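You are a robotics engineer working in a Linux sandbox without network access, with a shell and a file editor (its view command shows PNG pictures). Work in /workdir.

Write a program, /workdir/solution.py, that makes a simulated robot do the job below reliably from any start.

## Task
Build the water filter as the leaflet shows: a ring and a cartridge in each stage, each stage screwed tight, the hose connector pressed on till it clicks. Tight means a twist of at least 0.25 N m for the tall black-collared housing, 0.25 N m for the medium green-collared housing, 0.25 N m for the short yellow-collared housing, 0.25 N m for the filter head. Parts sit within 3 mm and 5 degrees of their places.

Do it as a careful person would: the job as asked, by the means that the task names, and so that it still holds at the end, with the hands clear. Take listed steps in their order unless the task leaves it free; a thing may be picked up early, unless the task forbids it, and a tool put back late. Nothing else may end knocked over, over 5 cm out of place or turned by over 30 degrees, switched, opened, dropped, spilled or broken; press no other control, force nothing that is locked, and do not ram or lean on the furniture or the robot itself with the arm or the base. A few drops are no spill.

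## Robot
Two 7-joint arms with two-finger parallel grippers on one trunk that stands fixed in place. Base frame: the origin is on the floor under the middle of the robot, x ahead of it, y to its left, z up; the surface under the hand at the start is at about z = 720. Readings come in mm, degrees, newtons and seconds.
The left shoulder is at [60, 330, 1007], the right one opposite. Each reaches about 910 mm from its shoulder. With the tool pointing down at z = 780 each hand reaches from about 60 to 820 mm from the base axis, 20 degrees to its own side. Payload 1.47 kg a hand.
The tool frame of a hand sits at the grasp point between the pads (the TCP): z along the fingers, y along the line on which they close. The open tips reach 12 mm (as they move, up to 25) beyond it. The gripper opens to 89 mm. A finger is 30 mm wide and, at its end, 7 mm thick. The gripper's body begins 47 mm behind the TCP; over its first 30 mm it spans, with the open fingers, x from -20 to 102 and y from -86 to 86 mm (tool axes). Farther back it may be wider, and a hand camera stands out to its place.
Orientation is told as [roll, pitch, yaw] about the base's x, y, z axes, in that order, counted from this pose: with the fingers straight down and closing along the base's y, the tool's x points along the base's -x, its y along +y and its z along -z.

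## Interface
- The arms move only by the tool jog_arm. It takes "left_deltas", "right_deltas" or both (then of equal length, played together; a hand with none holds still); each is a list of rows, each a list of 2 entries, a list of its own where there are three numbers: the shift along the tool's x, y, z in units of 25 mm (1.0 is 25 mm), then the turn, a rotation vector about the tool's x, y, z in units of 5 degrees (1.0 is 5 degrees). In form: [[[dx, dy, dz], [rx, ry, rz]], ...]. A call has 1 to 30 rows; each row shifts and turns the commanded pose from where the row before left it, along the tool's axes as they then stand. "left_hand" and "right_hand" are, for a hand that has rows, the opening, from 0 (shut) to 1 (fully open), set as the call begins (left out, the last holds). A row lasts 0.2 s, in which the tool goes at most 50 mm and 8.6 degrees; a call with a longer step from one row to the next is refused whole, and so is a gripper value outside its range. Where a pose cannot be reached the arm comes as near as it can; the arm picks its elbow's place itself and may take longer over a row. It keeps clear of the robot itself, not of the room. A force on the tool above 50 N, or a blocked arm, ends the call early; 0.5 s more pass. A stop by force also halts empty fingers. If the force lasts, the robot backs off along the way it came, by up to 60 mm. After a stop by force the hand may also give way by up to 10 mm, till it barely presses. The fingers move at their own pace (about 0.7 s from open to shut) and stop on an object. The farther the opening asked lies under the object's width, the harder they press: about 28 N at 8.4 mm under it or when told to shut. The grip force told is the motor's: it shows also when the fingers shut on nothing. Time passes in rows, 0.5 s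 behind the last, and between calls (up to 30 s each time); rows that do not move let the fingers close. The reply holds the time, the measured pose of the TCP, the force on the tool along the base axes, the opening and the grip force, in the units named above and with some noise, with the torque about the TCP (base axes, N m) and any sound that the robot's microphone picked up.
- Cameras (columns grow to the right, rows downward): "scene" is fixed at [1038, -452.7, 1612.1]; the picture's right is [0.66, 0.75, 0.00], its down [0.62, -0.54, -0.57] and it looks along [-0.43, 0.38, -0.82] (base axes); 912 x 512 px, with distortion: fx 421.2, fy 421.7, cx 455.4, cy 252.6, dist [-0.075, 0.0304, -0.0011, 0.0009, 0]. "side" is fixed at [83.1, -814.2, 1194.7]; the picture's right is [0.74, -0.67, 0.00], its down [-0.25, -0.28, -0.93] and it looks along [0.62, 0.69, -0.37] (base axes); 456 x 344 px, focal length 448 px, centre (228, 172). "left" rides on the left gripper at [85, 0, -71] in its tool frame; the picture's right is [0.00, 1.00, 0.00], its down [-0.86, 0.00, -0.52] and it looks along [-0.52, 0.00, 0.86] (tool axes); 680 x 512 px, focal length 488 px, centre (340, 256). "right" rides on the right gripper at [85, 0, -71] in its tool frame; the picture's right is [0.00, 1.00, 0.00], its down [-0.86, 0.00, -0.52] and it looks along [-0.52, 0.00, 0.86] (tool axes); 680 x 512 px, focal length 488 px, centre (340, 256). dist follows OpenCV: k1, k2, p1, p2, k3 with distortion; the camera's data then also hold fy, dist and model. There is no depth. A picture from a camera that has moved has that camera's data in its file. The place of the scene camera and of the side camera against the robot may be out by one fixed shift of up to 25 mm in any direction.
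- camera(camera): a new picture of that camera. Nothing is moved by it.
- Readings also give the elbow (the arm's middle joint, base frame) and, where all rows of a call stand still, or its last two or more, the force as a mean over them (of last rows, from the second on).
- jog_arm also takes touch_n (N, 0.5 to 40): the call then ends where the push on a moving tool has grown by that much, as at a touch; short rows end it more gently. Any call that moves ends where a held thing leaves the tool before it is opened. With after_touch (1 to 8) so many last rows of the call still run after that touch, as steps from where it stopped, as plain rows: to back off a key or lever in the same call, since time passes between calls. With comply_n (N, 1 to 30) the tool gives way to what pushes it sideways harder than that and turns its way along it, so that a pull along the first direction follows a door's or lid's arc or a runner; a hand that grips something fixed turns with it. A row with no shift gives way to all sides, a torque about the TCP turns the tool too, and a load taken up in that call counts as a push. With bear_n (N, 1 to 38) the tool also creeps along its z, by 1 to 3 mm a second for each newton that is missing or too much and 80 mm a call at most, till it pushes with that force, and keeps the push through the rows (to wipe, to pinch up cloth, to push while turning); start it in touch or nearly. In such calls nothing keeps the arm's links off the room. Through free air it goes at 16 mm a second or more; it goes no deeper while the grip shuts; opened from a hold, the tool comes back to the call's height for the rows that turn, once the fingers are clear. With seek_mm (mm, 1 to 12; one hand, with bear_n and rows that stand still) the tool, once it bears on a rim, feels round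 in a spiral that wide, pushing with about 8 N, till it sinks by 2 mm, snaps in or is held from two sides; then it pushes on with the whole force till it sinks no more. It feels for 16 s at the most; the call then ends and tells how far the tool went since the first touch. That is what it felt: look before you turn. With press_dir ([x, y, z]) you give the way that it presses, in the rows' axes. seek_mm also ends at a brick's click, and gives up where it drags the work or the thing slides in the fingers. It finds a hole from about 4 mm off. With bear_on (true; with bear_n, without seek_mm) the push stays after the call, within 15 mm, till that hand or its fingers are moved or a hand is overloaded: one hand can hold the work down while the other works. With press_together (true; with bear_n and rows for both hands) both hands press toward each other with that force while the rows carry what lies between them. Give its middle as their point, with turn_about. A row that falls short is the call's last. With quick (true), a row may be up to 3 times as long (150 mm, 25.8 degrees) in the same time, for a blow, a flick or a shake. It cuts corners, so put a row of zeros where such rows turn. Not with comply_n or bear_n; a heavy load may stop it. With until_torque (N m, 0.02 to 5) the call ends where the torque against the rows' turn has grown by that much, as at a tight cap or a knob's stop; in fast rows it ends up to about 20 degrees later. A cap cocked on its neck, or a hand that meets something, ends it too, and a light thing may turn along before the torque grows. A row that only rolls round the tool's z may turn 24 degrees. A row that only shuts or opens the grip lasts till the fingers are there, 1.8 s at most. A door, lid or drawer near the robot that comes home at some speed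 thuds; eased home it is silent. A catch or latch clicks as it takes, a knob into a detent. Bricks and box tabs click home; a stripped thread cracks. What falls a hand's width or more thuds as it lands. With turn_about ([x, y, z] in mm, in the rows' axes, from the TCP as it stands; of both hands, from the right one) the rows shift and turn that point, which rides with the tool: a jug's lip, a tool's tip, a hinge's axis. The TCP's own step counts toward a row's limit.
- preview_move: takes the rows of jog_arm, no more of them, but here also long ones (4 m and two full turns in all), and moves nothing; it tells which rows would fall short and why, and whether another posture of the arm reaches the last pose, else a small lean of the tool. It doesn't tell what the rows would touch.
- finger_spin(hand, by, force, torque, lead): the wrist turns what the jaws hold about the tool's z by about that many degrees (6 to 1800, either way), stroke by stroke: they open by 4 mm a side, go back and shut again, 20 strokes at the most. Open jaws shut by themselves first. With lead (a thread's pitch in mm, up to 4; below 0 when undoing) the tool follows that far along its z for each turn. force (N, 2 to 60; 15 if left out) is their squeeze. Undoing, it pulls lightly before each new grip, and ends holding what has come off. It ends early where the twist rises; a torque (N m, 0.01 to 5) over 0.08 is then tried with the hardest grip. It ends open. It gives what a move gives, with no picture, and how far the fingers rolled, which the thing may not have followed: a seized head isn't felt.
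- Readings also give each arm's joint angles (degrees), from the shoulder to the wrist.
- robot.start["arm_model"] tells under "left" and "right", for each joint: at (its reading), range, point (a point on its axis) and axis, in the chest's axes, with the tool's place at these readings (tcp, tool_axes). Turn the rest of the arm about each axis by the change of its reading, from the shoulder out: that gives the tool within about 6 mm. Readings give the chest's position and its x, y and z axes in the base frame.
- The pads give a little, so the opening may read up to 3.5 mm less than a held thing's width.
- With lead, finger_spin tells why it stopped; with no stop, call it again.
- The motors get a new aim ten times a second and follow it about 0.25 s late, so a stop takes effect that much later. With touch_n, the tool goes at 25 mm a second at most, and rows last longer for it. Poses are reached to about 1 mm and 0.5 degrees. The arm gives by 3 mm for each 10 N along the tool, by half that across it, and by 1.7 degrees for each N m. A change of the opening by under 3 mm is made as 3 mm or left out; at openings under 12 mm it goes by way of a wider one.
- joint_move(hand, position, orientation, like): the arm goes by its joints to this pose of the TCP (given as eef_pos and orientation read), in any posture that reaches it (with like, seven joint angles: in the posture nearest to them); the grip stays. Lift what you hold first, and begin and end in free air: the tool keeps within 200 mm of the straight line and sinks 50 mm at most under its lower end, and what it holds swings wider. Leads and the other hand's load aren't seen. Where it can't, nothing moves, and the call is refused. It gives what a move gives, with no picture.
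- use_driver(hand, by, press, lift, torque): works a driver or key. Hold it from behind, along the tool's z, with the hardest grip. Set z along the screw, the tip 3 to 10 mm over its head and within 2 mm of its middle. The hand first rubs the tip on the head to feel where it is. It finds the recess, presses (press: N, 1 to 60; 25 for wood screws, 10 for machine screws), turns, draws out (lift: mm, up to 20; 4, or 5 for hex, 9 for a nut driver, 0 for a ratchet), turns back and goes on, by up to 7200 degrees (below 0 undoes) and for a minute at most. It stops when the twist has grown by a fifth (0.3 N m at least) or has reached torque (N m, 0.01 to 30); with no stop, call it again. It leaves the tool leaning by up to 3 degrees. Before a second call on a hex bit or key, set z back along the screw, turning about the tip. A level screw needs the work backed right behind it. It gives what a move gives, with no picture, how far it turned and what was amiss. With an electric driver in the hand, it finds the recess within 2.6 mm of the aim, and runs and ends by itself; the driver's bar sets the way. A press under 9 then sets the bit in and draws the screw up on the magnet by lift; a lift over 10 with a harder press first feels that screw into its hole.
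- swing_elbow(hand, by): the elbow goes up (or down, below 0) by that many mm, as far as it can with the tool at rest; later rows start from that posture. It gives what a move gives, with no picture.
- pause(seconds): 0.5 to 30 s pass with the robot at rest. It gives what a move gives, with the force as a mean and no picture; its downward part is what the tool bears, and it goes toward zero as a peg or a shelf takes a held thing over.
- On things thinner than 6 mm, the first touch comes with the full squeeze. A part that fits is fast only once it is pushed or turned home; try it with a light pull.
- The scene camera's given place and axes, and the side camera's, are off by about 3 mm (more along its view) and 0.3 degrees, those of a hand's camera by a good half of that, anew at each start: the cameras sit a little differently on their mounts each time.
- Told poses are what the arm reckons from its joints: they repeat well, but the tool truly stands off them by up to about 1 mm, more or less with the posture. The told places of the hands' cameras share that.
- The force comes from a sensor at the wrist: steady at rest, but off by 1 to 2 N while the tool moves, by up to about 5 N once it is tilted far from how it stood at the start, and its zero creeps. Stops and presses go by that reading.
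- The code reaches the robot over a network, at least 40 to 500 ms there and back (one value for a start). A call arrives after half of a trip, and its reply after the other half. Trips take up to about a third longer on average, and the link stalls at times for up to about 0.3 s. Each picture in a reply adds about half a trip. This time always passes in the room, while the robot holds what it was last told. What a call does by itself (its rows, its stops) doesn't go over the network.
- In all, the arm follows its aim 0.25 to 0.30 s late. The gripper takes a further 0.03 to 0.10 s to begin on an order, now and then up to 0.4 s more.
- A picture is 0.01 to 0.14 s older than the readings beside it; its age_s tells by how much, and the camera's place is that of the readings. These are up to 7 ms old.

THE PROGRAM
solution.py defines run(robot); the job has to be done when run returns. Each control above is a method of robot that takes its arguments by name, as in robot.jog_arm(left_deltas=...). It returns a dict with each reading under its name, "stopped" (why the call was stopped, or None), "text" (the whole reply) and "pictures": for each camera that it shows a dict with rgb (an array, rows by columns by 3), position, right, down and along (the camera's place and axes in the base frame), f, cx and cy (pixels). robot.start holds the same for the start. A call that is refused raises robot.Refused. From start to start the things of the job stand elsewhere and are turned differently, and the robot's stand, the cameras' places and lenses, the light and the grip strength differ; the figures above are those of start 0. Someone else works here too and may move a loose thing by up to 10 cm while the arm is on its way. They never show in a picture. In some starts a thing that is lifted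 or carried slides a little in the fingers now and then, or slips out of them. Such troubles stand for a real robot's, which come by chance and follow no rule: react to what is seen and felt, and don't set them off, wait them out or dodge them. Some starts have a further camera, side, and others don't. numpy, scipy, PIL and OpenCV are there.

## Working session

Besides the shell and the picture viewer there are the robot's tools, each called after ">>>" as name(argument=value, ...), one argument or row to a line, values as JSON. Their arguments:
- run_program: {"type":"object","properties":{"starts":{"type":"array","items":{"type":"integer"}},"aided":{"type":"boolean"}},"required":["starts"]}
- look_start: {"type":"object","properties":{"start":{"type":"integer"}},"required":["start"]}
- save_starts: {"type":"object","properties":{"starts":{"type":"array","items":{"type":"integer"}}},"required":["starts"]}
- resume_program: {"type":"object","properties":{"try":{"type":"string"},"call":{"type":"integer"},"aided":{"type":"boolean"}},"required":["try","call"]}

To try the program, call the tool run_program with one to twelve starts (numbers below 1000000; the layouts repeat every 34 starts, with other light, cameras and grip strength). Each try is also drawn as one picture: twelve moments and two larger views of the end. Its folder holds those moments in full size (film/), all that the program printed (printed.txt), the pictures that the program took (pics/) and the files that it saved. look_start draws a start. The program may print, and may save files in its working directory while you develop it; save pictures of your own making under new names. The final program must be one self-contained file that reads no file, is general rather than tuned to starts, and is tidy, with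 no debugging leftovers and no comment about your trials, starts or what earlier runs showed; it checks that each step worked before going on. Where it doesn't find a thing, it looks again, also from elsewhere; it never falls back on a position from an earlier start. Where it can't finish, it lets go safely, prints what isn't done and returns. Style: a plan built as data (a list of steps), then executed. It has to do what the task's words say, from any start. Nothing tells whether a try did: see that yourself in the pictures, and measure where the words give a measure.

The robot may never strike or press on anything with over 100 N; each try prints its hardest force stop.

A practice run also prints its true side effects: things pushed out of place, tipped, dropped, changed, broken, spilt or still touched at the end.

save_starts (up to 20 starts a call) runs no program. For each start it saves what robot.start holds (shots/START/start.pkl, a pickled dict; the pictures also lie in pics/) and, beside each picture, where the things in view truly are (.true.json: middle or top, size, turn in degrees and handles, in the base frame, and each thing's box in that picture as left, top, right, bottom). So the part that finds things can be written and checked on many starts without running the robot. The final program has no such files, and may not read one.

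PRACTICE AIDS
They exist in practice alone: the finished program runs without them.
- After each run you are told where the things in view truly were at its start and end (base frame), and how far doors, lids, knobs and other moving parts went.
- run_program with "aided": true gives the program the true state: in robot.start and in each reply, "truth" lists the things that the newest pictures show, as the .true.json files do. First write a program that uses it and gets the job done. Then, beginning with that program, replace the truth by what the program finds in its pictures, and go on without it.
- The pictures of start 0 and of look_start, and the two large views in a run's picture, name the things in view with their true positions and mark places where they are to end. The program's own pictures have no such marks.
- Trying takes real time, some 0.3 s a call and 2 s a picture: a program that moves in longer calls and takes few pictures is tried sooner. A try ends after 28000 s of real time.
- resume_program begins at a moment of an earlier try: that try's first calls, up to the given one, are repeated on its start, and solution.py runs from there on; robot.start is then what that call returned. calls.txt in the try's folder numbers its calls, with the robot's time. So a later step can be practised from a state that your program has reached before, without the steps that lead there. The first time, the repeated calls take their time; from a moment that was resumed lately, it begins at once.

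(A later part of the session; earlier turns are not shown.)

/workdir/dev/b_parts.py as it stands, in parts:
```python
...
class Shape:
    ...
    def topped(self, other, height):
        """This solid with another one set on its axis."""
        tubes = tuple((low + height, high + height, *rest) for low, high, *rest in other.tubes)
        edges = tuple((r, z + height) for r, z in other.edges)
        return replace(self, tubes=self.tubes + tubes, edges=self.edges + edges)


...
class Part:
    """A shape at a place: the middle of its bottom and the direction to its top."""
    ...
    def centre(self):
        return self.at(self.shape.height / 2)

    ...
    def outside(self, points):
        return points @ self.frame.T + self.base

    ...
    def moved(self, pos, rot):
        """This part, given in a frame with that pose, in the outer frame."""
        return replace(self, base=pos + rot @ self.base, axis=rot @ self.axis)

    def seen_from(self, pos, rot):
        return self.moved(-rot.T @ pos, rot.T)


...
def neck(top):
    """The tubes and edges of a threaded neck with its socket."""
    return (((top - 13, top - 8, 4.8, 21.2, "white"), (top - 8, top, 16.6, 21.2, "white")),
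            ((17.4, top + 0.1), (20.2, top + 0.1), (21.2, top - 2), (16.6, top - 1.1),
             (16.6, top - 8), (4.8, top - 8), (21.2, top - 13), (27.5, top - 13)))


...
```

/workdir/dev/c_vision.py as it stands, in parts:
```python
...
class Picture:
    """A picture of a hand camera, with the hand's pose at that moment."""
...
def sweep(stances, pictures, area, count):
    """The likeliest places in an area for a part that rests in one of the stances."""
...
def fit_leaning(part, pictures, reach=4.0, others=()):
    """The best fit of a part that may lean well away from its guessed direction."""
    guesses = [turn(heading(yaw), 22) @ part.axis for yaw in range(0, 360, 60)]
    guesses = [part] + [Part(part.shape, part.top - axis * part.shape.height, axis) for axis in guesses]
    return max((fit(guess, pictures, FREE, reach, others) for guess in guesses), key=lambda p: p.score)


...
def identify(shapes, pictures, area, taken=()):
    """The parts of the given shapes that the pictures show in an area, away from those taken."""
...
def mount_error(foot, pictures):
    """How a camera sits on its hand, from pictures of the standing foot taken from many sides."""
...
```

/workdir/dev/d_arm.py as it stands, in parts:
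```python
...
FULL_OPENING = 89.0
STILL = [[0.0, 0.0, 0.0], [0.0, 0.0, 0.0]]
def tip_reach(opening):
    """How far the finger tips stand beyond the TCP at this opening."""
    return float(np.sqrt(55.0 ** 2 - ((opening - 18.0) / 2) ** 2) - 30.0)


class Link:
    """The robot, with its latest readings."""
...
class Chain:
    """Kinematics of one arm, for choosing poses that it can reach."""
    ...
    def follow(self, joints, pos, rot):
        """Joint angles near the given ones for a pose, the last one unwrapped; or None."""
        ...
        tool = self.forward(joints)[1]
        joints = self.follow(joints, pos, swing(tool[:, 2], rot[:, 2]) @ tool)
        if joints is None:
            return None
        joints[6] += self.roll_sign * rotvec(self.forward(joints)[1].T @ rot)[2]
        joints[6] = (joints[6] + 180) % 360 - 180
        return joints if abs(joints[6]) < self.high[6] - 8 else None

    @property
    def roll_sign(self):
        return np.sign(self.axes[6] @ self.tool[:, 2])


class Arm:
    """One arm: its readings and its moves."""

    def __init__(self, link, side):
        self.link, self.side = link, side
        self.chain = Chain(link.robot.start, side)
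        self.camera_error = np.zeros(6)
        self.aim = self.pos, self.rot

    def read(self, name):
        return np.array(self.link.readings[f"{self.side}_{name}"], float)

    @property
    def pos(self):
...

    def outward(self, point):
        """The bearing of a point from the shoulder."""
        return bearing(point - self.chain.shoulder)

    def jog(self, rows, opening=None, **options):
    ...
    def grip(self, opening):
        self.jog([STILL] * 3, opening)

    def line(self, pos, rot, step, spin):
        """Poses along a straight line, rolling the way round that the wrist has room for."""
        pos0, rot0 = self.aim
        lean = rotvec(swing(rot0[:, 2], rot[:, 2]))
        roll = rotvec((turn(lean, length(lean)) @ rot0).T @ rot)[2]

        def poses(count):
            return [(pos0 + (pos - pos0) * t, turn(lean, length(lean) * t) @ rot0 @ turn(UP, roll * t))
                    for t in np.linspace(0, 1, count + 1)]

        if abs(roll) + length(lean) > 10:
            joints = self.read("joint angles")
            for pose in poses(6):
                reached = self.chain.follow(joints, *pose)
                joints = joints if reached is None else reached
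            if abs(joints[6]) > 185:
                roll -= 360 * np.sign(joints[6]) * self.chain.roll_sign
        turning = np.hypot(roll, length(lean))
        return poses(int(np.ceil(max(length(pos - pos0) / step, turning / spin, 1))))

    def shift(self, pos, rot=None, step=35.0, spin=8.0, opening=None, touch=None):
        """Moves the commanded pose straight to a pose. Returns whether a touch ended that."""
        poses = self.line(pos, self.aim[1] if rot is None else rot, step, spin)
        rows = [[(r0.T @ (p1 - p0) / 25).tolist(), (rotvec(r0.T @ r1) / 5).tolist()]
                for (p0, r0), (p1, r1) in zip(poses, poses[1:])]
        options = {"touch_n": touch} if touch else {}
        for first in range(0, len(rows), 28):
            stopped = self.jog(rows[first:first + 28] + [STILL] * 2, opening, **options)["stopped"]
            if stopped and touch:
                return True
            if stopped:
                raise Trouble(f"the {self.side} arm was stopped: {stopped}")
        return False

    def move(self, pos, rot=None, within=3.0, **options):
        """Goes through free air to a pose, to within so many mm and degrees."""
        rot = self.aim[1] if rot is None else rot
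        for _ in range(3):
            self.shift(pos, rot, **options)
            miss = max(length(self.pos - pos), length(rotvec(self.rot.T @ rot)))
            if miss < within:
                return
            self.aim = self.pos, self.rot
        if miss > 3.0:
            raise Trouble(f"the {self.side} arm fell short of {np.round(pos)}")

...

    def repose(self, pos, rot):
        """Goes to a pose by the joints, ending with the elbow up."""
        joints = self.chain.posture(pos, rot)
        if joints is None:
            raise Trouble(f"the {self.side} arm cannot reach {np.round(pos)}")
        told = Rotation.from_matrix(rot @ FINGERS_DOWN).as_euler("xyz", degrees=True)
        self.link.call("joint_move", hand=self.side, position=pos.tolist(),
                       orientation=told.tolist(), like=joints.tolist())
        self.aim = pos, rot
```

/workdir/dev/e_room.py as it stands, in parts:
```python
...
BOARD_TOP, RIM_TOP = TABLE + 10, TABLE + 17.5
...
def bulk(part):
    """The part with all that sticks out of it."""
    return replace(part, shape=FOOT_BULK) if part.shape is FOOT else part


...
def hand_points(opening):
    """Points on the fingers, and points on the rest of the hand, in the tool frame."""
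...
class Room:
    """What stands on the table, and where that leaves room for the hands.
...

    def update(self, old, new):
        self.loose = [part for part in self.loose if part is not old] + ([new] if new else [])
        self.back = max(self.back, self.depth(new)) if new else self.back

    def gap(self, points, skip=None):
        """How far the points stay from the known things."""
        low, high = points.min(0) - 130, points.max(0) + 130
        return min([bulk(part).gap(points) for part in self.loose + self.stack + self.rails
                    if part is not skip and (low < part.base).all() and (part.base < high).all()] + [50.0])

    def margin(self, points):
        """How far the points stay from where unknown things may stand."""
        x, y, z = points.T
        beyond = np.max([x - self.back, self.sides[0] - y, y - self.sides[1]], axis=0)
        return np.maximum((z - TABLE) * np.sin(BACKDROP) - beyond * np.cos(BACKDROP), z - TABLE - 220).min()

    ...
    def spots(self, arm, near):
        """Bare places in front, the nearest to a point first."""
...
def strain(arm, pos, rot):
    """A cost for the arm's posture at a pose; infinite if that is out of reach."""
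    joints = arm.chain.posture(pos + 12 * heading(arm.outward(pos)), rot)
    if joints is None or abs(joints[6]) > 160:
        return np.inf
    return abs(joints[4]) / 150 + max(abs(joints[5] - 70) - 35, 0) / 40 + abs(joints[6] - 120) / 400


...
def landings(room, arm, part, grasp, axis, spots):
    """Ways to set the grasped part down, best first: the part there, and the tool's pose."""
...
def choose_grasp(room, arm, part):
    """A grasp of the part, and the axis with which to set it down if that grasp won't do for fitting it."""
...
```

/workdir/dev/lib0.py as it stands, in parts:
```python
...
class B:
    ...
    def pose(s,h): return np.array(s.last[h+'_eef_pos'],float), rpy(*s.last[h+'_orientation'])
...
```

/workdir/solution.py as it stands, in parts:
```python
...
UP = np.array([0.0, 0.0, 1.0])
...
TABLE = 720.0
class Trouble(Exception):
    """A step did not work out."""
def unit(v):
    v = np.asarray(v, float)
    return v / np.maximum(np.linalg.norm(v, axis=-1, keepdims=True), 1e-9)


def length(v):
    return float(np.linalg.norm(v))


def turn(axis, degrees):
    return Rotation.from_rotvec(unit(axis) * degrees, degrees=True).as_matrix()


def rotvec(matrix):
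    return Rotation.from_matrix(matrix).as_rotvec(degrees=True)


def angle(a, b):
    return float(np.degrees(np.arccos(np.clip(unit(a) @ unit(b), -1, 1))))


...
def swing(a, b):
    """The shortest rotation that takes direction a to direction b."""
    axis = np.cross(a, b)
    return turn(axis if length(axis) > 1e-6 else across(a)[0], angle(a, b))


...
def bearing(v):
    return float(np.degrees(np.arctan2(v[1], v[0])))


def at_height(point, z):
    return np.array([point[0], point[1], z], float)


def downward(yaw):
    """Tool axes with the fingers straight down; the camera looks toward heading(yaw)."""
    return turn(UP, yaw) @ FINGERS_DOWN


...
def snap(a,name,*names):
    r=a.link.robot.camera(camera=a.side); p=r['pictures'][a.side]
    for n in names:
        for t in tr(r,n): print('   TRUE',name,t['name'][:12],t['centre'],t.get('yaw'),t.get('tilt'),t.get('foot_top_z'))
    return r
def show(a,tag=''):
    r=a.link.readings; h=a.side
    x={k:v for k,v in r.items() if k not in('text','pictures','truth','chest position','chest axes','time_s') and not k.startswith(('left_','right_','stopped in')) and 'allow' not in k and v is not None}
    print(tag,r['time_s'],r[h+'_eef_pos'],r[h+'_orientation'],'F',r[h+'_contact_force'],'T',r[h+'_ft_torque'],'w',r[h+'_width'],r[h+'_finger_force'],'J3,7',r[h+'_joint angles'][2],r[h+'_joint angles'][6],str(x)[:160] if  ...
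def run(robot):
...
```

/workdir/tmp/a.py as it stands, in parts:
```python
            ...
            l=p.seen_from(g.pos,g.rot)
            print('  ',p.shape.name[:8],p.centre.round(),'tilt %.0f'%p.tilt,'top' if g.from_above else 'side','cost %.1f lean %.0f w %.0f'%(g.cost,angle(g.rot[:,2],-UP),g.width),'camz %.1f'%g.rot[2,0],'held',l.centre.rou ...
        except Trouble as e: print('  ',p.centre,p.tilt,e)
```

View /workdir/start0/pics/000_scene.png

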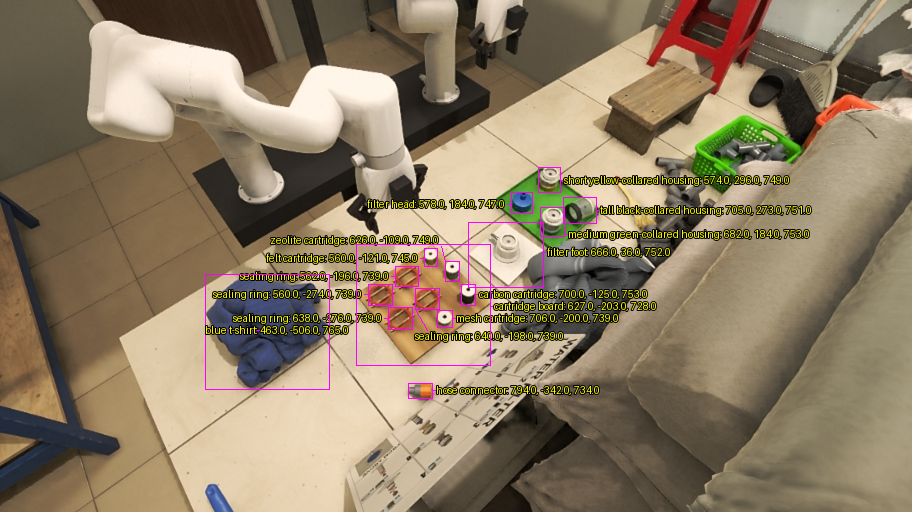

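View /workdir/start0/pics/000_right.png

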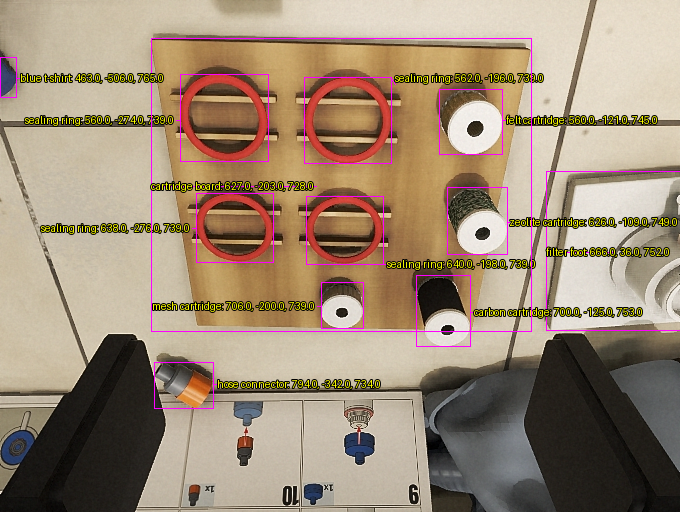

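```bash
cd /workdir; python3 - <<'E'
import re
s=open('dev/d_arm.py').read()
s=s.replace('''        self.link, self.side = link, side
        self.chain''','''        self.link, self.side = link, side
        self.sign = 1 if side == "left" else -1
        self.chain''')
s=s.replace('''    def outward(self, point):
        """The bearing of a point from the shoulder."""
        return bearing(point - self.chain.shoulder)
''','''    @property
    def load(self):
        """The upward force on the tool."""
        return float(self.read("contact_force")[2])

    @property
    def twist(self):
        """The torque against a clockwise turn, seen from above."""
        return float(self.read("ft_torque")[2])

    def outward(self, point):
        """The bearing of a point from the shoulder."""
        return bearing(point - self.chain.shoulder)

    def facing(self, point, offset):
        """Fingers-down axes at a point, with the camera turned by offset from straight outward."""
        return downward(self.outward(point) + offset)
''')
a=s.index('    def shift(self'); b=s.index('    def move(self')
s=s[:a]+'''    def follow(self, poses, opening=None, touch=None):
        """Takes the commanded pose through the poses. Returns whether a touch ended that."""
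        rows = [[(r0.T @ (p1 - p0) / 25).tolist(), (rotvec(r0.T @ r1) / 5).tolist()]
                for (p0, r0), (p1, r1) in zip([self.aim] + poses, poses)] + [STILL] * 2
        options = {"touch_n": touch} if touch else {}
        for first in range(0, len(rows), 30):
            stopped = self.jog(rows[first:first + 30], opening, **options)["stopped"]
            if stopped and touch:
                self.jog([STILL] * 3)
                return True
            if stopped:
                raise Trouble(f"the {self.side} arm was stopped: {stopped}")
        return False

    def shift(self, pos, rot=None, step=35.0, spin=8.0, **options):
        return self.follow(self.line(pos, self.aim[1] if rot is None else rot, step, spin), **options)

'''+s[b:]
s=s.replace('''for t in np.linspace(0, 1, count + 1)]''','''for t in np.linspace(0, 1, count + 1)[1:]]''')
a=s.index('    def move(self'); b=s.index('    def repose(self')
s=s[:a]+'''    def reach(self, pos, rot, within=3.0):
        """Corrects what is left of a move, to within so many mm and degrees."""
        for tries_left in (2, 1, 0):
            miss = max(length(self.pos - pos), length(rotvec(self.rot.T @ rot)))
            if miss > within and tries_left:
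                self.aim = self.pos, self.rot
                self.shift(pos, rot)
        if miss > max(within, 3.0):
            raise Trouble(f"the {self.side} arm fell short of {np.round(pos)}")

    def move(self, pos, rot, within=3.0, **options):
        """Goes straight through free air to a pose."""
        self.shift(pos, rot, **options)
        self.reach(pos, rot, within)

    def bear(self, load):
        """Moves up or down on what the tool touches till its load reads this much."""
        for _ in range(5):
            if abs(self.load - load) > 1.5:
                self.shift(self.aim[0] + UP * np.clip(0.45 * (self.load - load), -6, 6), step=2.0)

'''+s[b:]
open('dev/d_arm.py','w').write(s)

s=open('dev/e_room.py').read()
s=s.replace('''    def update(self, old, new):''','''    @property
    def skyline(self):
        """The height of the tallest loose part."""
        return max([part.outside(part.shape.hull)[:, 2].max() for part in self.loose] + [RIM_TOP])

    def others(self, part):
        return [other for other in self.loose + self.stack if other is not part]

    def update(self, old, new):''')
open('dev/e_room.py','w').write(s)
E
cat > dev/f_hands.py <<'E'
# ------------------------------------------------- looking, taking, leaving

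PARTS_AREA, WHOLE_TABLE = ((470, 900), (-440, 500)), ((260, 950), (-560, 600))
SURVEY_HEIGHT = 1070.0
SURE = 0.36


def around(point, reach):
    return tuple((middle - reach, middle + reach) for middle in point[:2])


class Worker:
    """Finds the parts, takes them up and sets them down, with one arm at a time."""

    def __init__(self, robot):
        self.link = Link(robot)
        self.arms = Arm(self.link, "left"), Arm(self.link, "right")
        self.arm = self.arms[0]
        self.room = self.grasp = self.held = None
        self.surveys = 0

    # ---- moving about

    @staticmethod
    def rest_pose(arm):
        pos = np.array([370.0, 400.0 * arm.sign, 1020.0])
        return pos, arm.facing(pos, -40)

    def use(self, arm):
        """Goes on with this arm, after taking the other one out of its way."""
        if arm is not self.arm:
            self.travel(*self.rest_pose(self.arm))
            self.arm = arm

    def raised(self, pos, rot, floor):
        """The lowest place over pos where the hand and its load are clear of things and of the floor."""
        cloud = np.vstack(hand_points(round(self.arm.opening)))[::2]
        if self.held:
            cloud = np.vstack([cloud, self.held.outside(bulk(self.held).shape.hull)])
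        cloud = cloud @ rot.T + pos
        rise = max(floor + 10 - cloud[:, 2].min(), 0)
        while self.room.gap(cloud + rise * UP) < 12 or self.room.margin(cloud + rise * UP) < 0:
            rise += 6
        return pos + rise * UP

    def travel(self, pos, rot, within=3.0, opening=None, floor=None):
        """Goes to a pose, over whatever stands on the way."""
        arm = self.arm
        poses = [arm.aim] + arm.line(pos, rot, 30.0, 8.0)
        height = 0.0
        if self.room:
            floor = floor or self.room.skyline
            places = [(place, self.raised(place, axes, floor)) for place, axes in poses[1:-1]]
            height = max((high[2] for low, high in places if high[2] > low[2]), default=0.0)

        def climb(place, axes):
            steps = int(np.ceil(max(height - place[2], 0) / 25))
            return [(at_height(place, z), axes) for z in np.linspace(place[2], height, steps + 1)]

        over = [(at_height(place, max(place[2], height)), axes) for place, axes in poses]
        arm.follow(climb(*poses[0])[1:] + over + climb(pos, rot)[::-1], opening)
        arm.reach(pos, rot, within)

    # ---- looking

    def picture(self):
        arm = self.arm
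        reply = self.link.robot.camera(camera=arm.side)
        note(reply, arm)  # DBG
        return Picture(reply["pictures"][arm.side], arm.pos, arm.rot, arm.opening, arm.camera_error)

    def view(self, pos, rot, opening=None):
        self.travel(self.raised(pos, rot, self.room.skyline), rot, 8.0, opening)
        return self.picture()

    def views(self, pos, rot, opening=None):
        """Two pictures of what the fingers would reach in a pose: from aside, then from behind."""
        aside = min((pos + rot @ [0, y, -95] for y in (55, -55)),
                    key=lambda place: length(place - self.arm.chain.shoulder))
        return [self.view(aside, rot, opening), self.view(pos - 70 * rot[:, 2], rot)]

    def survey(self):
        """Looks over the table for all parts that are not built in; each time from other places."""
        rows = [(540.0,), (590.0, 400.0), (500.0, 340.0)][self.surveys and 2 - self.surveys % 2]
        pictures = []
        for arm in sorted(self.arms, key=lambda arm: arm is not self.arm):
            self.use(arm)
            for x, y in product(rows, (0.0, 150.0, 300.0)):
                pos = np.array([x, 30 + arm.sign * (70 + y), SURVEY_HEIGHT])
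                self.travel(pos, arm.facing(pos, 20 * arm.sign), 8.0, FULL_OPENING)
                pictures.append(self.picture())
        stack, shapes = self.room.stack if self.room else [], list(KIT)
        for part in stack:
            shapes.remove(part.shape)
        parts = identify(shapes, pictures, WHOLE_TABLE if self.surveys else PARTS_AREA, stack)
        self.surveys += 1
        log("survey", len(parts), "of", len(shapes), *[brief(p) for p in parts if p.score < 0.5 or p.tilt > 10 or off(p) > 5])  # DBG
        if self.room:
            self.room.loose = parts
        elif len(parts) > len(shapes) / 2:
            self.room = Room(parts)
        else:
            raise Trouble("the parts are not to be seen")

    def find(self, shape):
        """The nearest loose part of a shape."""
        if not self.room or all(part.shape is not shape for part in self.room.loose):
            self.survey()
        parts = [part for part in self.room.loose if part.shape is shape]
        if not parts:
            raise Trouble(f"the {shape.name} is not to be seen")
        return min(parts, key=lambda part: length(part.centre[:2]))

    def recognise(self, part, pictures):
        """A part as all the pictures show it near its supposed place, or None."""
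        others = [other for other in self.room.others(part) if length(other.centre - part.centre) < 130]
        seen = fit(part, pictures, FREE, 6.0, others)
        if seen.score < 0.6:
            seen = max(seen, fit_leaning(part, pictures, 10.0, others), key=lambda part: part.score)
        scores = [fit(seen, [picture], LEVEL, 0.8, others).score for picture in pictures]
        log("  seen", brief(seen), np.round(scores, 2), "moved %.1f" % length(seen.centre - part.centre))  # DBG
        return seen if seen.score > SURE and min(scores) > 0.75 * SURE else None

    def search(self, part):
        """Looks round the place where a part was supposed to be, and notes where it is."""
        pictures = []
        for y in (-50, 50):
            pos = at_height(part.centre, TABLE + 240) + turn(UP, self.arm.outward(part.centre)) @ [-30, y, 0]
            pictures.append(self.view(pos, self.arm.facing(pos, -20), FULL_OPENING))
        found = identify([part.shape], pictures, around(part.centre, 150), self.room.others(part))
        log("  search", *[brief(p) for p in found])  # DBG
        self.room.update(part, found[0] if found and found[0].score > 0.8 * SURE else None)

    # ---- taking

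    @property
    def holding(self):
        return self.held is not None and self.arm.opening > self.grasp.width - 5

    def plan_grasp(self, part):
        """Picks an arm for a part, and returns choose_grasp's answer for it."""
        near, far = sorted(self.arms, key=lambda arm: length(part.centre - arm.chain.shoulder))
        try:
            arm, choice = near, choose_grasp(self.room, near, part)
        except Trouble:
            arm, choice = far, choose_grasp(self.room, far, part)
        self.use(arm)
        return choice

    def approach(self, shape):
        """Brings the open fingers just short of a part. Returns the part, the grasp and its axis."""
        for _ in range(4):
            supposed = self.find(shape)
            grasp, _ = self.plan_grasp(supposed)
            part = self.recognise(supposed, self.views(grasp.pos, grasp.rot, grasp.opening))
            if not part:
                self.search(supposed)
                continue
            self.room.update(supposed, part)
            grasp, axis = choose_grasp(self.room, self.arm, part)
            log("  grasp", self.arm.side, "top" if grasp.from_above else "side", "cost %.1f lean %.0f w %.0f" % (grasp.cost, angle(grasp.rot[:, 2], -UP), grasp.width), axis)  # DBG
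            self.travel(self.raised(grasp.pos - 60 * grasp.rot[:, 2], grasp.rot, TABLE), grasp.rot, opening=grasp.opening)
            self.arm.move(grasp.pos - 28 * grasp.rot[:, 2], grasp.rot, 0.5, step=15.0)
            last = fit(part, [self.picture()], LEVEL, 3.0, self.room.others(part))
            log("  last", brief(last), "moved %.1f" % length(last.centre - part.centre))  # DBG
            if last.score > 0.75 * SURE and length(last.centre - part.centre) < 2.5:
                return part, grasp, axis
            self.arm.shift(grasp.pos - 70 * grasp.rot[:, 2])
        raise Trouble(f"the {shape.name} is not where it seemed to be")

    def take(self, shape):
        """Picks a part up. Returns the axis with which it can be set down."""
        part, grasp, axis = self.approach(shape)
        arm, along, free = self.arm, grasp.rot[:, 2], self.arm.load
        touched = arm.shift(grasp.pos - 5 * along, step=3.0, touch=4.0)
        touched = touched or arm.shift(grasp.pos + 0.5 * along * (shape is RING), step=1.0, touch=3.0)
        if touched:
            arm.bear(free + 0.5)
        short = (grasp.pos - arm.pos) @ along
        if short > 2.0:
            raise Trouble(f"the fingers met something on their way to the {shape.name}")
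        arm.grip(grasp.width - 10)
        log("  grip w %.1f of %.1f short %.1f touched %d" % (arm.opening, grasp.width, short, touched), arm.read("contact_force"))  # DBG
        if not -4.5 < arm.opening - grasp.width < 2.5:
            arm.grip(grasp.opening)
            raise Trouble(f"the fingers did not close on the {shape.name}")
        self.grasp, self.held = grasp, part.seen_from(arm.pos, arm.rot)
        if shape is not RING:
            self.held = replace(self.held, base=self.held.base * [1, 0, 1], axis=unit(self.held.axis * [1, 0, 1])
                                ) if abs(self.held.axis[1]) < 0.5 else self.held
        self.room.update(part, None)
        arm.shift(arm.aim[0] + 28 * UP, step=7.0)
        self.check_hold(self.picture())
        return axis

    def check_hold(self, picture):
        """Notes how the part sits in the fingers, where it may have slid or swung."""
        shape = self.held.shape
        if not self.holding:
            raise Trouble(f"the {shape.name} has slipped out of the fingers")
        expected = self.held.moved(picture.pos, picture.rot)
        seen = fit(expected, [picture], FREE, 3.0)
        if seen.score < 0.55:
            pads = np.array([0.0, 0.0, 16.0])
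            guesses = [self.held.moved(pads - turn([0, 1, 0], lean) @ pads, turn([0, 1, 0], lean))
                       for lean in (0, -12, 12, -25, 25)]
            fits = [fit(guess.moved(picture.pos - slide * UP, picture.rot), [picture], FREE, 5.0)
                    for guess, slide in product(guesses, (0, 6))]
            seen = max([seen] + fits, key=lambda part: part.score)
        log("  hold", brief(seen), "exp", brief(expected), "d", picture.rot.T @ (seen.centre - expected.centre), "ang %.1f" % angle(seen.axis, expected.axis))  # DBG
        if seen.score < 0.75 * SURE:
            raise Trouble(f"the {shape.name} is not to be seen in the fingers")
        self.held = seen.seen_from(picture.pos, picture.rot)

    def fetch(self, shape):
        """Takes a part from above, after standing it up in front if it can't be taken so where it is."""
        for _ in range(5):
            if self.holding and self.grasp.from_above:
                return
            axis = self.take(shape)
            if not self.grasp.from_above:
                self.set_down(axis)
        raise Trouble(f"the {shape.name} could not be stood up")

    # ---- leaving

    def pose_for(self, goal, rot):
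        """The tool's pose, with axes near rot, that puts the held part at the goal."""
        if goal.shape is not RING:
            rot = swing(rot @ self.held.axis, goal.axis) @ rot
        return goal.base - rot @ self.held.base, rot

    def lower(self, goal, rot, beyond):
        """Lowers the held part till it touches or is beyond the goal. Returns its height over the goal."""
        arm, free = self.arm, self.arm.load
        pos, rot = self.pose_for(goal, rot)
        touched = arm.pos[2] > pos[2] + 14 and arm.shift(pos + 12 * UP, rot, step=3.5, touch=4.0)
        touched = touched or arm.shift(pos - beyond * UP, rot, step=1.2, touch=4.0)
        log("  lower touched %d" % touched, arm.pos - pos, "F", arm.read("contact_force"), "free %.1f" % free)  # DBG
        if not self.holding:
            raise Trouble(f"the {goal.shape.name} has slipped out of the fingers")
        if touched and goal.shape is not FOOT:
            arm.bear(free + 1.5)
        return arm.pos[2] - pos[2]

    def let_go(self):
        """Opens the fingers and draws them back. The part counts as loose. Returns it."""
        arm = self.arm
        part, self.held = self.held.moved(arm.pos, arm.rot), None
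        self.room.update(None, part)
        arm.grip(self.grasp.opening)
        arm.shift(arm.aim[0] - 45 * arm.rot[:, 2], step=12.0)
        return part

    def set_down(self, axis, spots=None):
        """Sets the held part down on the table with that axis, on one of the spots or in front."""
        arm, room = self.arm, self.room
        part = self.held.moved(arm.pos, arm.rot)
        grasp = replace(self.grasp, pos=arm.pos, rot=arm.rot)
        options = landings(room, arm, part, grasp, axis, spots or room.spots(arm, part.centre)[:12])
        if not options:
            raise Trouble(f"there is no place to set the {part.shape.name} down")
        goal, pos, rot = options[0]
        log("  set down at", goal.centre, goal.axis, "lean %.0f" % angle(rot[:, 2], -UP))  # DBG
        self.travel(pos + 22 * UP, rot, floor=RIM_TOP if part.shape is FOOT else None)
        self.check_hold(self.picture())
        pos, rot = self.pose_for(goal, rot)
        arm.move(pos + 16 * UP, rot)
        if self.lower(goal, rot, 14.0) > 6:
            raise Trouble(f"something is in the way of the {part.shape.name}")
        return self.let_go()


E
cat > dev/g_plan.py <<'E'
# ---------------------------------------------------------------- building

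TIGHT, TIGHT_ENOUGH = 0.40, 0.32
TURNING_PRESS, CLICK_PRESS = 10.0, 40.0
SPIGOT_FOOT = 28.0


def tower(parts):
    """Parts that stand on one axis, as one part."""
    shape = parts[0].shape
    for part in parts[1:]:
        shape = shape.topped(part.shape, part.base[2] - parts[0].base[2])
    return Part(shape, parts[0].base)


class Builder(Worker):
    """The steps of the leaflet."""

    @property
    def crown(self):
        """The uppermost body of the filter, and the ring and the cartridge on it."""
        stack = self.room.stack
        return stack[max(i for i, part in enumerate(stack) if part.shape not in (RING, *CARTRIDGES)):]

    def seat(self, shape):
        """Where a part belongs on the filter as far as it is built."""
        body = self.crown[0]
        if shape is CONNECTOR:
            return Part(shape, body.at(SPIGOT_FOOT))
        depth = SHOULDER if shape is RING else SOCKET if shape in CARTRIDGES else THREAD_START
        return Part(shape, body.top - depth * UP)

    def track(self, pictures, others=()):
        """Notes where the pictures show the filter. Returns whether they show it."""
        crown = tower(self.crown)
        seen = fit(crown, pictures, LEVEL, 5.0, others)
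        log("  track %.2f" % seen.score, (seen.base - crown.base)[:2], brief(replace(self.crown[0], base=seen.base)))  # DBG
        if seen.score > 0.75 * SURE:
            self.room.stack = [part.moved(seen.base - crown.base, np.eye(3)) for part in self.room.stack]
        return seen.score > 0.75 * SURE

    def search_filter(self):
        """Looks from farther off for the filter, when it is not where it stood."""
        whole, pictures = tower(self.room.stack), []
        rot = self.arm.facing(whole.base, -40)
        for y in (-90, 90):
            pictures.append(self.view(whole.top + rot @ [-30, y, -170], rot))
        stance = replace(whole, base=whole.base * UP)
        fits = [fit(guess, pictures, LEVEL, 5.0) for guess in sweep([stance], pictures, around(whole.base, 140), 6)]
        seen = max(fits, key=lambda part: part.score, default=stance)
        log("  search filter %.2f" % seen.score, seen.base)  # DBG
        if seen.score < 0.6 * SURE:
            raise Trouble("the filter is not to be seen")
        self.room.stack = [part.moved(seen.base - whole.base, np.eye(3)) for part in self.room.stack]

    def hover(self, shape):
        """Carries the held part over its seat, seeing both in one picture. Returns the tool's axes."""
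        arm = self.arm
        for _ in range(3):
            top = tower(self.room.stack).top
            rot = arm.facing(top, -40)
            pos, rot = self.pose_for(Part(shape, top + 16 * UP), rot)
            picture = self.view(pos + rot @ [-40, 0, 0], rot)
            self.check_hold(picture)
            if self.track([picture], [self.held.moved(picture.pos, picture.rot)]):
                pos, rot = self.pose_for(Part(shape, tower(self.room.stack).top + 8 * UP), rot)
                arm.shift(at_height(pos, arm.aim[0][2]), rot, step=12.0)
                arm.move(pos, rot, 0.25, step=8.0)
                return rot
            self.search_filter()
        raise Trouble("the filter is not to be seen from near by")

    def examine(self, part):
        """Looks at the filter and at a part just left on it. Returns that part as seen, or None."""
        top = at_height(self.crown[0].base, max(part.top[2], self.crown[0].top[2]))
        pictures = self.views(top, self.arm.facing(top, -40), 60.0)
        seen = self.recognise(part, pictures)
        self.room.update(part, seen or part)
        self.track(pictures, [seen or part])
        return seen

    def seated(self, part):
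        seat = self.seat(part.shape)
        log("  seat off", part.centre - seat.centre, "tilt %.1f" % part.tilt)  # DBG
        return length(part.centre - seat.centre) < 2.5 and part.tilt < 4.5

    def build_in(self, part):
        self.room.update(part, None)
        self.room.stack.append(self.seat(part.shape))

    # ---- the steps

    def set_out(self, shape):
        """Moves the foot to the bare strip in front, where both arms reach it from above."""
        foot = self.find(shape)
        spot = np.array([np.clip(self.room.front - 95, 380, 470), np.clip(foot.base[1], -20, 70), TABLE])
        if length(foot.base - spot) > 40:
            self.take(shape)
            foot = self.set_down(UP, [spot])
        self.room.update(foot, None)
        self.room.stack = [Part(shape, at_height(foot.base, TABLE))]

    def calibrate(self, shape):
        """Learns how each camera sits on its hand, by looking at the foot from all round."""
        for arm in sorted(self.arms, key=lambda arm: arm is not self.arm):
            self.use(arm)
            foot = self.room.stack[0]
            pictures = [self.view(foot.top + height * UP, arm.facing(foot.top, offset), FULL_OPENING)
                        for offset, height in ((20, 60), (100, 140), (175, 60), (-110, 140), (-30, 60))]
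            if not self.track(pictures):
                self.search_filter()
                raise Trouble(f"the {shape.name} has moved")
            arm.camera_error = mount_error(self.room.stack[0], pictures)
            log("  camera", arm.camera_error)  # DBG
            self.track(pictures)

    def lay(self, shape):
        """Drops a ring round the uppermost neck, and pushes it down if it hangs."""
        arm = self.fetch(shape) or self.arm
        rot = self.hover(shape)
        self.lower(Part(shape, self.crown[0].top + 1.5 * UP), rot, 0.0)
        self.grasp = replace(self.grasp, opening=16.0)
        dropped = self.let_go()
        self.room.update(dropped, ring := self.seat(shape))
        ring = self.examine(ring)
        for _ in range(2):
            if ring and not self.seated(ring) and length((ring.base - self.seat(shape).base)[:2]) < 4:
                seat, opening = self.seat(shape), 47.0
                rot = min((downward(bearing(ring.axis) + side) for side in (90, -90)),
                          key=lambda rot: strain(arm, seat.top, rot))
                self.travel(seat.top + (20 + tip_reach(opening)) * UP, rot, 0.5, opening)
                arm.shift(seat.top + tip_reach(opening) * UP, step=1.2, touch=4.0)
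                arm.shift(seat.top + 60 * UP, step=12.0)
                ring = self.examine(ring)
        if not ring or not self.seated(ring):
            raise Trouble("the ring does not lie on its shoulder")
        self.build_in(ring)

    def put(self, shape):
        """Sets a cartridge into the uppermost socket, or a collar onto the uppermost neck."""
        self.fetch(shape)
        rot = self.hover(shape)
        if self.lower(self.seat(shape), rot, 5.0) > 2.2:
            raise Trouble(f"the {shape.name} caught on the rim")
        part = self.examine(self.let_go())
        if not part or not self.seated(part):
            raise Trouble(f"the {shape.name} does not sit in its place")
        self.build_in(part)

    def stroke(self, free_twist):
        """Turns the gripped part as far as the wrist goes. Returns the twist if it is tight by then."""
        arm, twists = self.arm, []
        while (room := 172 + arm.chain.roll_sign * -arm.read("joint angles")[6]) > 6 and len(twists) < 25:
            twist = arm.twist - free_twist
            if twist > 0.12:
                twists.append(twist)
                if twist > TIGHT:
                    return twist
                arm.jog([[[0.0, 0.0, 0.0], [0.0, 0.0, 0.2]]] + [STILL] * 2)
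            else:
                twists = []
                rows = [[[0.0, 0.0, PITCH / 72 / 25], [0.0, 0.0, 1.0]]] * min(int(room / 5), 28)
                arm.jog(rows + [STILL] * 2, until_torque=0.14)
            log("    turn J7 %.1f z %.1f twist %.2f" % (arm.read("joint angles")[6], arm.pos[2], arm.twist - free_twist), arm.read("contact_force"), self.link.readings["stopped"])  # DBG
        return np.median(twists[-9:]) if len(twists) > 20 else 0.0

    def screw(self, shape):
        """Screws the uppermost part down, stroke by stroke, and checks that it went all the way."""
        arm, (height, width) = self.arm, shape.hold
        part = self.room.stack[-1]
        pos, rot = part.at(height + tip_reach(width)), arm.facing(part.base, -20)
        self.travel(pos + 40 * UP, rot, 0.3, width + 16)
        if arm.shift(pos, step=3.0, touch=4.0):
            raise Trouble(f"the fingers met the {shape.name} too early")
        for _ in range(7):
            arm.move(pos, rot, 0.3)
            free_load, free_twist = arm.load, arm.twist
            arm.grip(0.0)
            log("  regrip w %.1f" % arm.opening, arm.read("contact_force"))  # DBG
            arm.bear(free_load + TURNING_PRESS)
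            twist = self.stroke(free_twist)
            arm.bear(free_load)
            pos = at_height(pos, arm.pos[2])
            arm.grip(width + 16)
            if twist > TIGHT_ENOUGH:
                break
        arm.shift(pos + 45 * UP, step=12.0)
        home = replace(part, base=part.base - (THREAD_END - THREAD_START) * UP)
        seen = self.recognise(part, self.views(home.top, arm.facing(home.top, -40)))
        log("  screwed twist %.2f" % twist, seen and seen.base - home.base)  # DBG
        if twist < TIGHT_ENOUGH or not seen or abs(seen.base[2] - home.base[2]) > 2.5:
            raise Trouble(f"the {shape.name} is not screwed down tight")
        self.room.stack[-1] = home

    def press(self, shape):
        """Presses the connector onto the spigot till it clicks."""
        arm = self.fetch(shape) or self.arm
        rot = self.hover(shape)
        free = arm.load
        log("  first touch", self.lower(self.seat(shape), rot, 5.0))  # DBG
        for _ in range(30):
            reply = arm.jog([[[0.0, 0.0, 1 / 25], [0.0, 0.0, 0.0]]] * 2 + [STILL] * 2)
            log("    press", arm.pos - self.pose_for(self.seat(shape), rot)[0], arm.read("contact_force"), extras(reply))  # DBG
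            if arm.load - free > CLICK_PRESS:
                break
        arm.bear(free)
        part = self.examine(self.let_go())
        if not part or not self.seated(part):
            raise Trouble(f"the {shape.name} does not sit in its place")
        self.build_in(part)

    # ---- troubles

    def get_ready(self):
        for arm in self.arms:
            arm.repose(*self.rest_pose(arm))

    def recover(self):
        """Frees the hand after a trouble. A part that is still held from above stays in it."""
        arm = self.arm
        arm.jog([STILL] * 3)
        if self.held and not self.holding:
            lost, self.held = self.held.moved(arm.pos, arm.rot), None
            arm.shift(arm.aim[0] + 30 * UP, step=12.0)
            self.room.update(None, lost)
            self.search(lost)
        elif self.held:
            arm.shift(arm.aim[0] + 30 * UP, step=8.0)
            self.set_down(UP)
        else:
            arm.grip(arm.opening + 8)
            arm.shift(arm.aim[0] - 50 * arm.rot[:, 2], step=12.0)

    def withdraw(self):
        self.travel(*self.rest_pose(self.arm))


def stage(cartridge, cover):
    return [(Builder.lay, RING), (Builder.put, cartridge), (Builder.put, cover), (Builder.screw, cover)]


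PLAN = [
    (Builder.set_out, FOOT),
    (Builder.calibrate, FOOT),
    *stage(CARBON, TALL),
    *stage(ZEOLITE, MEDIUM),
    *stage(FELT, SHORT),
    *stage(MESH, HEAD),
    (Builder.press, CONNECTOR),
]


def attempt(builder, action, shape):
    """Tries a step a few times. Returns whether it worked."""
    for _ in range(2):
        try:
            log("STEP", action.__name__, shape.name)  # DBG
            action(builder, shape)
            return True
        except Trouble as trouble:
            print(f"{action.__name__} {shape.name}: {trouble}")
        try:
            builder.recover()
        except Trouble as trouble:
            print(f"while recovering: {trouble}")
    return False


def run(robot):
    builder = Builder(robot)
    start_log(builder)  # DBG
    builder.get_ready()
    left = list(PLAN)
    while left and attempt(builder, *left[0]):
        left.pop(0)
    builder.withdraw()
    if left:
        print("Not done:", ", ".join(f"{action.__name__} {shape.name}" for action, shape in left))
    else:
        print("The filter is built.")
    end_log()  # DBG
E
cat > dev/z_dbg.py <<'E'


import pickle, time
np.set_printoptions(precision=1, suppress=True, linewidth=200)
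DBG = {"truth": [], "pics": [], "lines": []}
NAMES = {'filter foot': FOOT, 'tall black-collared housing': TALL, 'medium green-collared housing': MEDIUM, 'short yellow-collared housing': SHORT, 'filter head': HEAD, 'sealing ring': RING, 'carbon cartridge': CARBON, 'zeolite cartridge': ZEOLITE, 'felt cartridge': FELT, 'mesh cartridge': MESH, 'hose connector': CONNECTOR}
def start_log(builder):
    DBG["b"] = builder; DBG["n"] = 0
    call = builder.link.call
    def counted(control, **a):
        DBG["n"] += 1
        r = call(control, **a)
        x = extras(r)
        if x and not (a.get("touch_n") or a.get("until_torque")) or "sound" in x or "heard" in x: log("   !", control, x)
        return r
    builder.link.call = counted
def extras(r):
    x = {k: v for k, v in r.items() if k not in ('text', 'pictures', 'truth', 'chest position', 'chest axes', 'time_s') and not k.startswith(('left_', 'right_', 'stopped in')) and 'allow' not in k and v is not None}
    return str(x)[:260] if x else ''
def note(reply, arm):
    DBG["n"] += 1
    DBG["truth"] = reply.get("truth") or []
    p = {k: v for k, v in reply["pictures"][arm.side].items() if k != "rgb"}
    b = DBG["b"]
    pack = lambda q: q and (q.shape.name, q.base, q.axis)
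    p.update(n=DBG["n"], side=arm.side, pos=arm.pos, rot=arm.rot, opening=arm.opening, error=arm.camera_error, truth=DBG["truth"], held=pack(b.held),
             loose=[pack(q) for q in b.room.loose] if b.room else [], stack=[pack(q) for q in b.room.stack] if b.room else [])
    DBG["pics"].append(p)
def true_of(part):
    ts = [t for t in DBG["truth"] if NAMES.get(t["name"]) is part.shape]
    return min(ts, key=lambda t: length(t["centre"] - part.centre)) if ts else None
def off(part):
    t = true_of(part)
    return length(part.centre - t["centre"]) if t else 0
def brief(part):
    t = true_of(part)
    s = "%s %s t%.0f s%.2f" % (part.shape.name[:4], part.centre.round().astype(int), part.tilt, part.score)
    return s + (" err%s T%.0f" % (part.centre - t["centre"], t["tilt"]) if t else "")
def log(*a):
    DBG["lines"].append(" ".join(["%4d %4.0f" % (DBG["n"], DBG["b"].link.readings["time_s"])] + [str(x) for x in a]))
    print(DBG["lines"][-1])
def end_log():
    pickle.dump(DBG["pics"], open("data.pkl", "wb"))
    print(" " * 2500)
E
cat > build.py <<'E'
import glob,sys
final='final' in sys.argv
src=''.join(open(f).read() for f in sorted(glob.glob('/workdir/dev/[a-g]_*.py')))
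if final: src=''.join(l for l in src.splitlines(True) if not l.rstrip().endswith('# DBG'))
else: src+=open('/workdir/dev/z_dbg.py').read()
compile(src,'s','exec'); open('/workdir/solution.py','w').write(src); print(len(src.splitlines()),'lines')
E
python3 build.py; python3 - <<'E'
import json,glob,numpy as np,pickle
rows=[]
for s in range(34):
    T={}
    for f in glob.glob(f'/workdir/shots/{s}/pics/*.true.json'):
        j=json.load(open(f)); j=j if isinstance(j,list) else j['things']
        for t in j: T[t['name']]=t
    f=T['filter foot']; print(s,f['centre'][:2],f['foot_top_z'][0],'tall',T['tall black-collared housing']['tilt'],'conn',T['hose connector']['centre'][:2],T['hose connector']['tilt'],'mesh',T['mesh cartridge']['tilt'],[n for n in T if n not in('filter foot','tall black-collared housing','medium green-collared housing','short yellow-collared housing','filter head','sealing ring','carbon cartridge','zeolite cartridge','felt cartridge','mesh cartridge','hose connector','cartridge board','blue t-shirt')])
S=pickle.load(open('/workdir/shots/0/start.pkl','rb')); print(S['arm_model']['left']['range'])
import sys; sys.path.insert(0,'/workdir'); import solution as X
for sd in ('left','right'): print(X.Chain(S,sd).roll_sign)
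E
```

```text
1666 lines
0 [666.0, 36.0] 720.0 tall 91 conn [794.0, -342.0] 90 mesh 0 []
1 [626.0, 174.0] 720.0 tall 0 conn [697.0, -172.0] 90 mesh 0 []
2 [657.0, 18.0] 720.0 tall 0 conn [719.0, -196.0] 90 mesh 26 ['green housing tray']
3 [640.0, 119.0] 720.0 tall 0 conn [777.0, -253.0] 90 mesh 0 ['green housing tray']
4 [702.0, 85.0] 720.0 tall 90 conn [779.0, -359.0] 90 mesh 0 []
5 [656.0, 168.0] 720.0 tall 90 conn [732.0, -122.0] 90 mesh 26 ['green housing tray']
6 [653.0, -44.0] 720.0 tall 0 conn [708.0, -328.0] 0 mesh 0 []
7 [691.0, 107.0] 720.0 tall 0 conn [758.0, -206.0] 90 mesh 0 ['green housing tray']
8 [661.0, 179.0] 720.0 tall 0 conn [797.0, -109.0] 76 mesh 0 ['green housing tray']
9 [694.0, -39.0] 720.0 tall 0 conn [833.0, -391.0] 90 mesh 0 []
10 [719.0, 15.0] 720.0 tall 0 conn [777.0, -292.0] 90 mesh 0 ['green housing tray']
11 [692.0, 18.0] 720.0 tall 90 conn [779.0, -292.0] 90 mesh 0 ['green housing tray']
12 [641.0, 119.0] 720.0 tall 0 conn [715.0, -213.0] 90 mesh 28 ['green housing tray']
13 [696.0, 122.0] 720.0 tall 90 conn [750.0, -123.0] 90 mesh 25 []
14 [688.0, 60.0] 720.0 tall 90 conn [767.0, -259.0] 90 mesh 0 ['green housing tray']
15 [699.0, 53.0] 720.0 tall 0 conn [753.0, -212.0] 90 mesh 34 ['green housing tray']
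16 [612.0, 9.0] 720.0 tall 0 conn [711.0, -290.0] 0 mesh 34 ['green housing tray', 'paint brush']
17 [652.0, 115.0] 720.0 tall 90 conn [773.0, -200.0] 92 mesh 24 ['green housing tray']
18 [709.0, 75.0] 720.0 tall 0 conn [871.0, -225.0] 90 mesh 0 []
19 [638.0, -43.0] 720.0 tall 90 conn [753.0, -343.0] 88 mesh 0 ['green housing tray']
20 [632.0, 34.0] 720.0 tall 90 conn [797.0, -245.0] 98 mesh 0 ['green housing tray']
21 [685.0, -31.0] 720.0 tall 90 conn [787.0, -311.0] 90 mesh 0 ['green housing tray']
22 [632.0, -19.0] 720.0 tall 0 conn [732.0, -358.0] 90 mesh 0 ['green housing tray']
23 [640.0, -21.0] 720.0 tall 0 conn [781.0, -319.0] 90 mesh 0 []
24 [616.0, 65.0] 720.0 tall 90 conn [740.0, -241.0] 90 mesh 30 ['green housing tray']
25 [703.0, 133.0] 720.0 tall 90 conn [778.0, -254.0] 90 mesh 0 ['green housing tray']
26 [668.0, 37.0] 720.0 tall 90 conn [658.0, -370.0] 90 mesh 0 ['green housing tray']
27 [624.0, 71.0] 720.0 tall 90 conn [802.0, -241.0] 90 mesh 0 ['green housing tray']
28 [621.0, 117.0] 720.0 tall 0 conn [737.0, -184.0] 90 mesh 26 ['green housing tray']
29 [663.0, 116.0] 720.0 tall 90 conn [848.0, -188.0] 90 mesh 0 ['green housing tray']
30 [699.0, 76.0] 720.0 tall 90 conn [754.0, -198.0] 90 mesh 0 []
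31 [690.0, 177.0] 720.0 tall 90 conn [789.0, -120.0] 90 mesh 26 ['green housing tray']
32 [634.0, 70.0] 720.0 tall 0 conn [701.0, -243.0] 0 mesh 0 []
33 [642.0, 129.0] 720.0 tall 90 conn [808.0, -211.0] 97 mesh 0 ['green housing tray']
[[-175.0, 175.0], [-116.0, 118.0], [-175.0, 175.0], [-3.0, 181.0], [-175.0, 175.0], [-95.0, 178.0], [-175.0, 175.0]]
-1.0
1.0
```

```bash
cd /workdir; sed -i 's|abs(joints\[6\] - 120) / 400|abs(joints[6] + 120 * arm.chain.roll_sign) / 400|' dev/e_room.py; sed -i 's|172 + arm.chain.roll_sign \* -arm.read("joint angles")\[6\]|172 - arm.chain.roll_sign * arm.read("joint angles")[6]|' dev/g_plan.py; python3 build.py
```

```text
1666 lines
```

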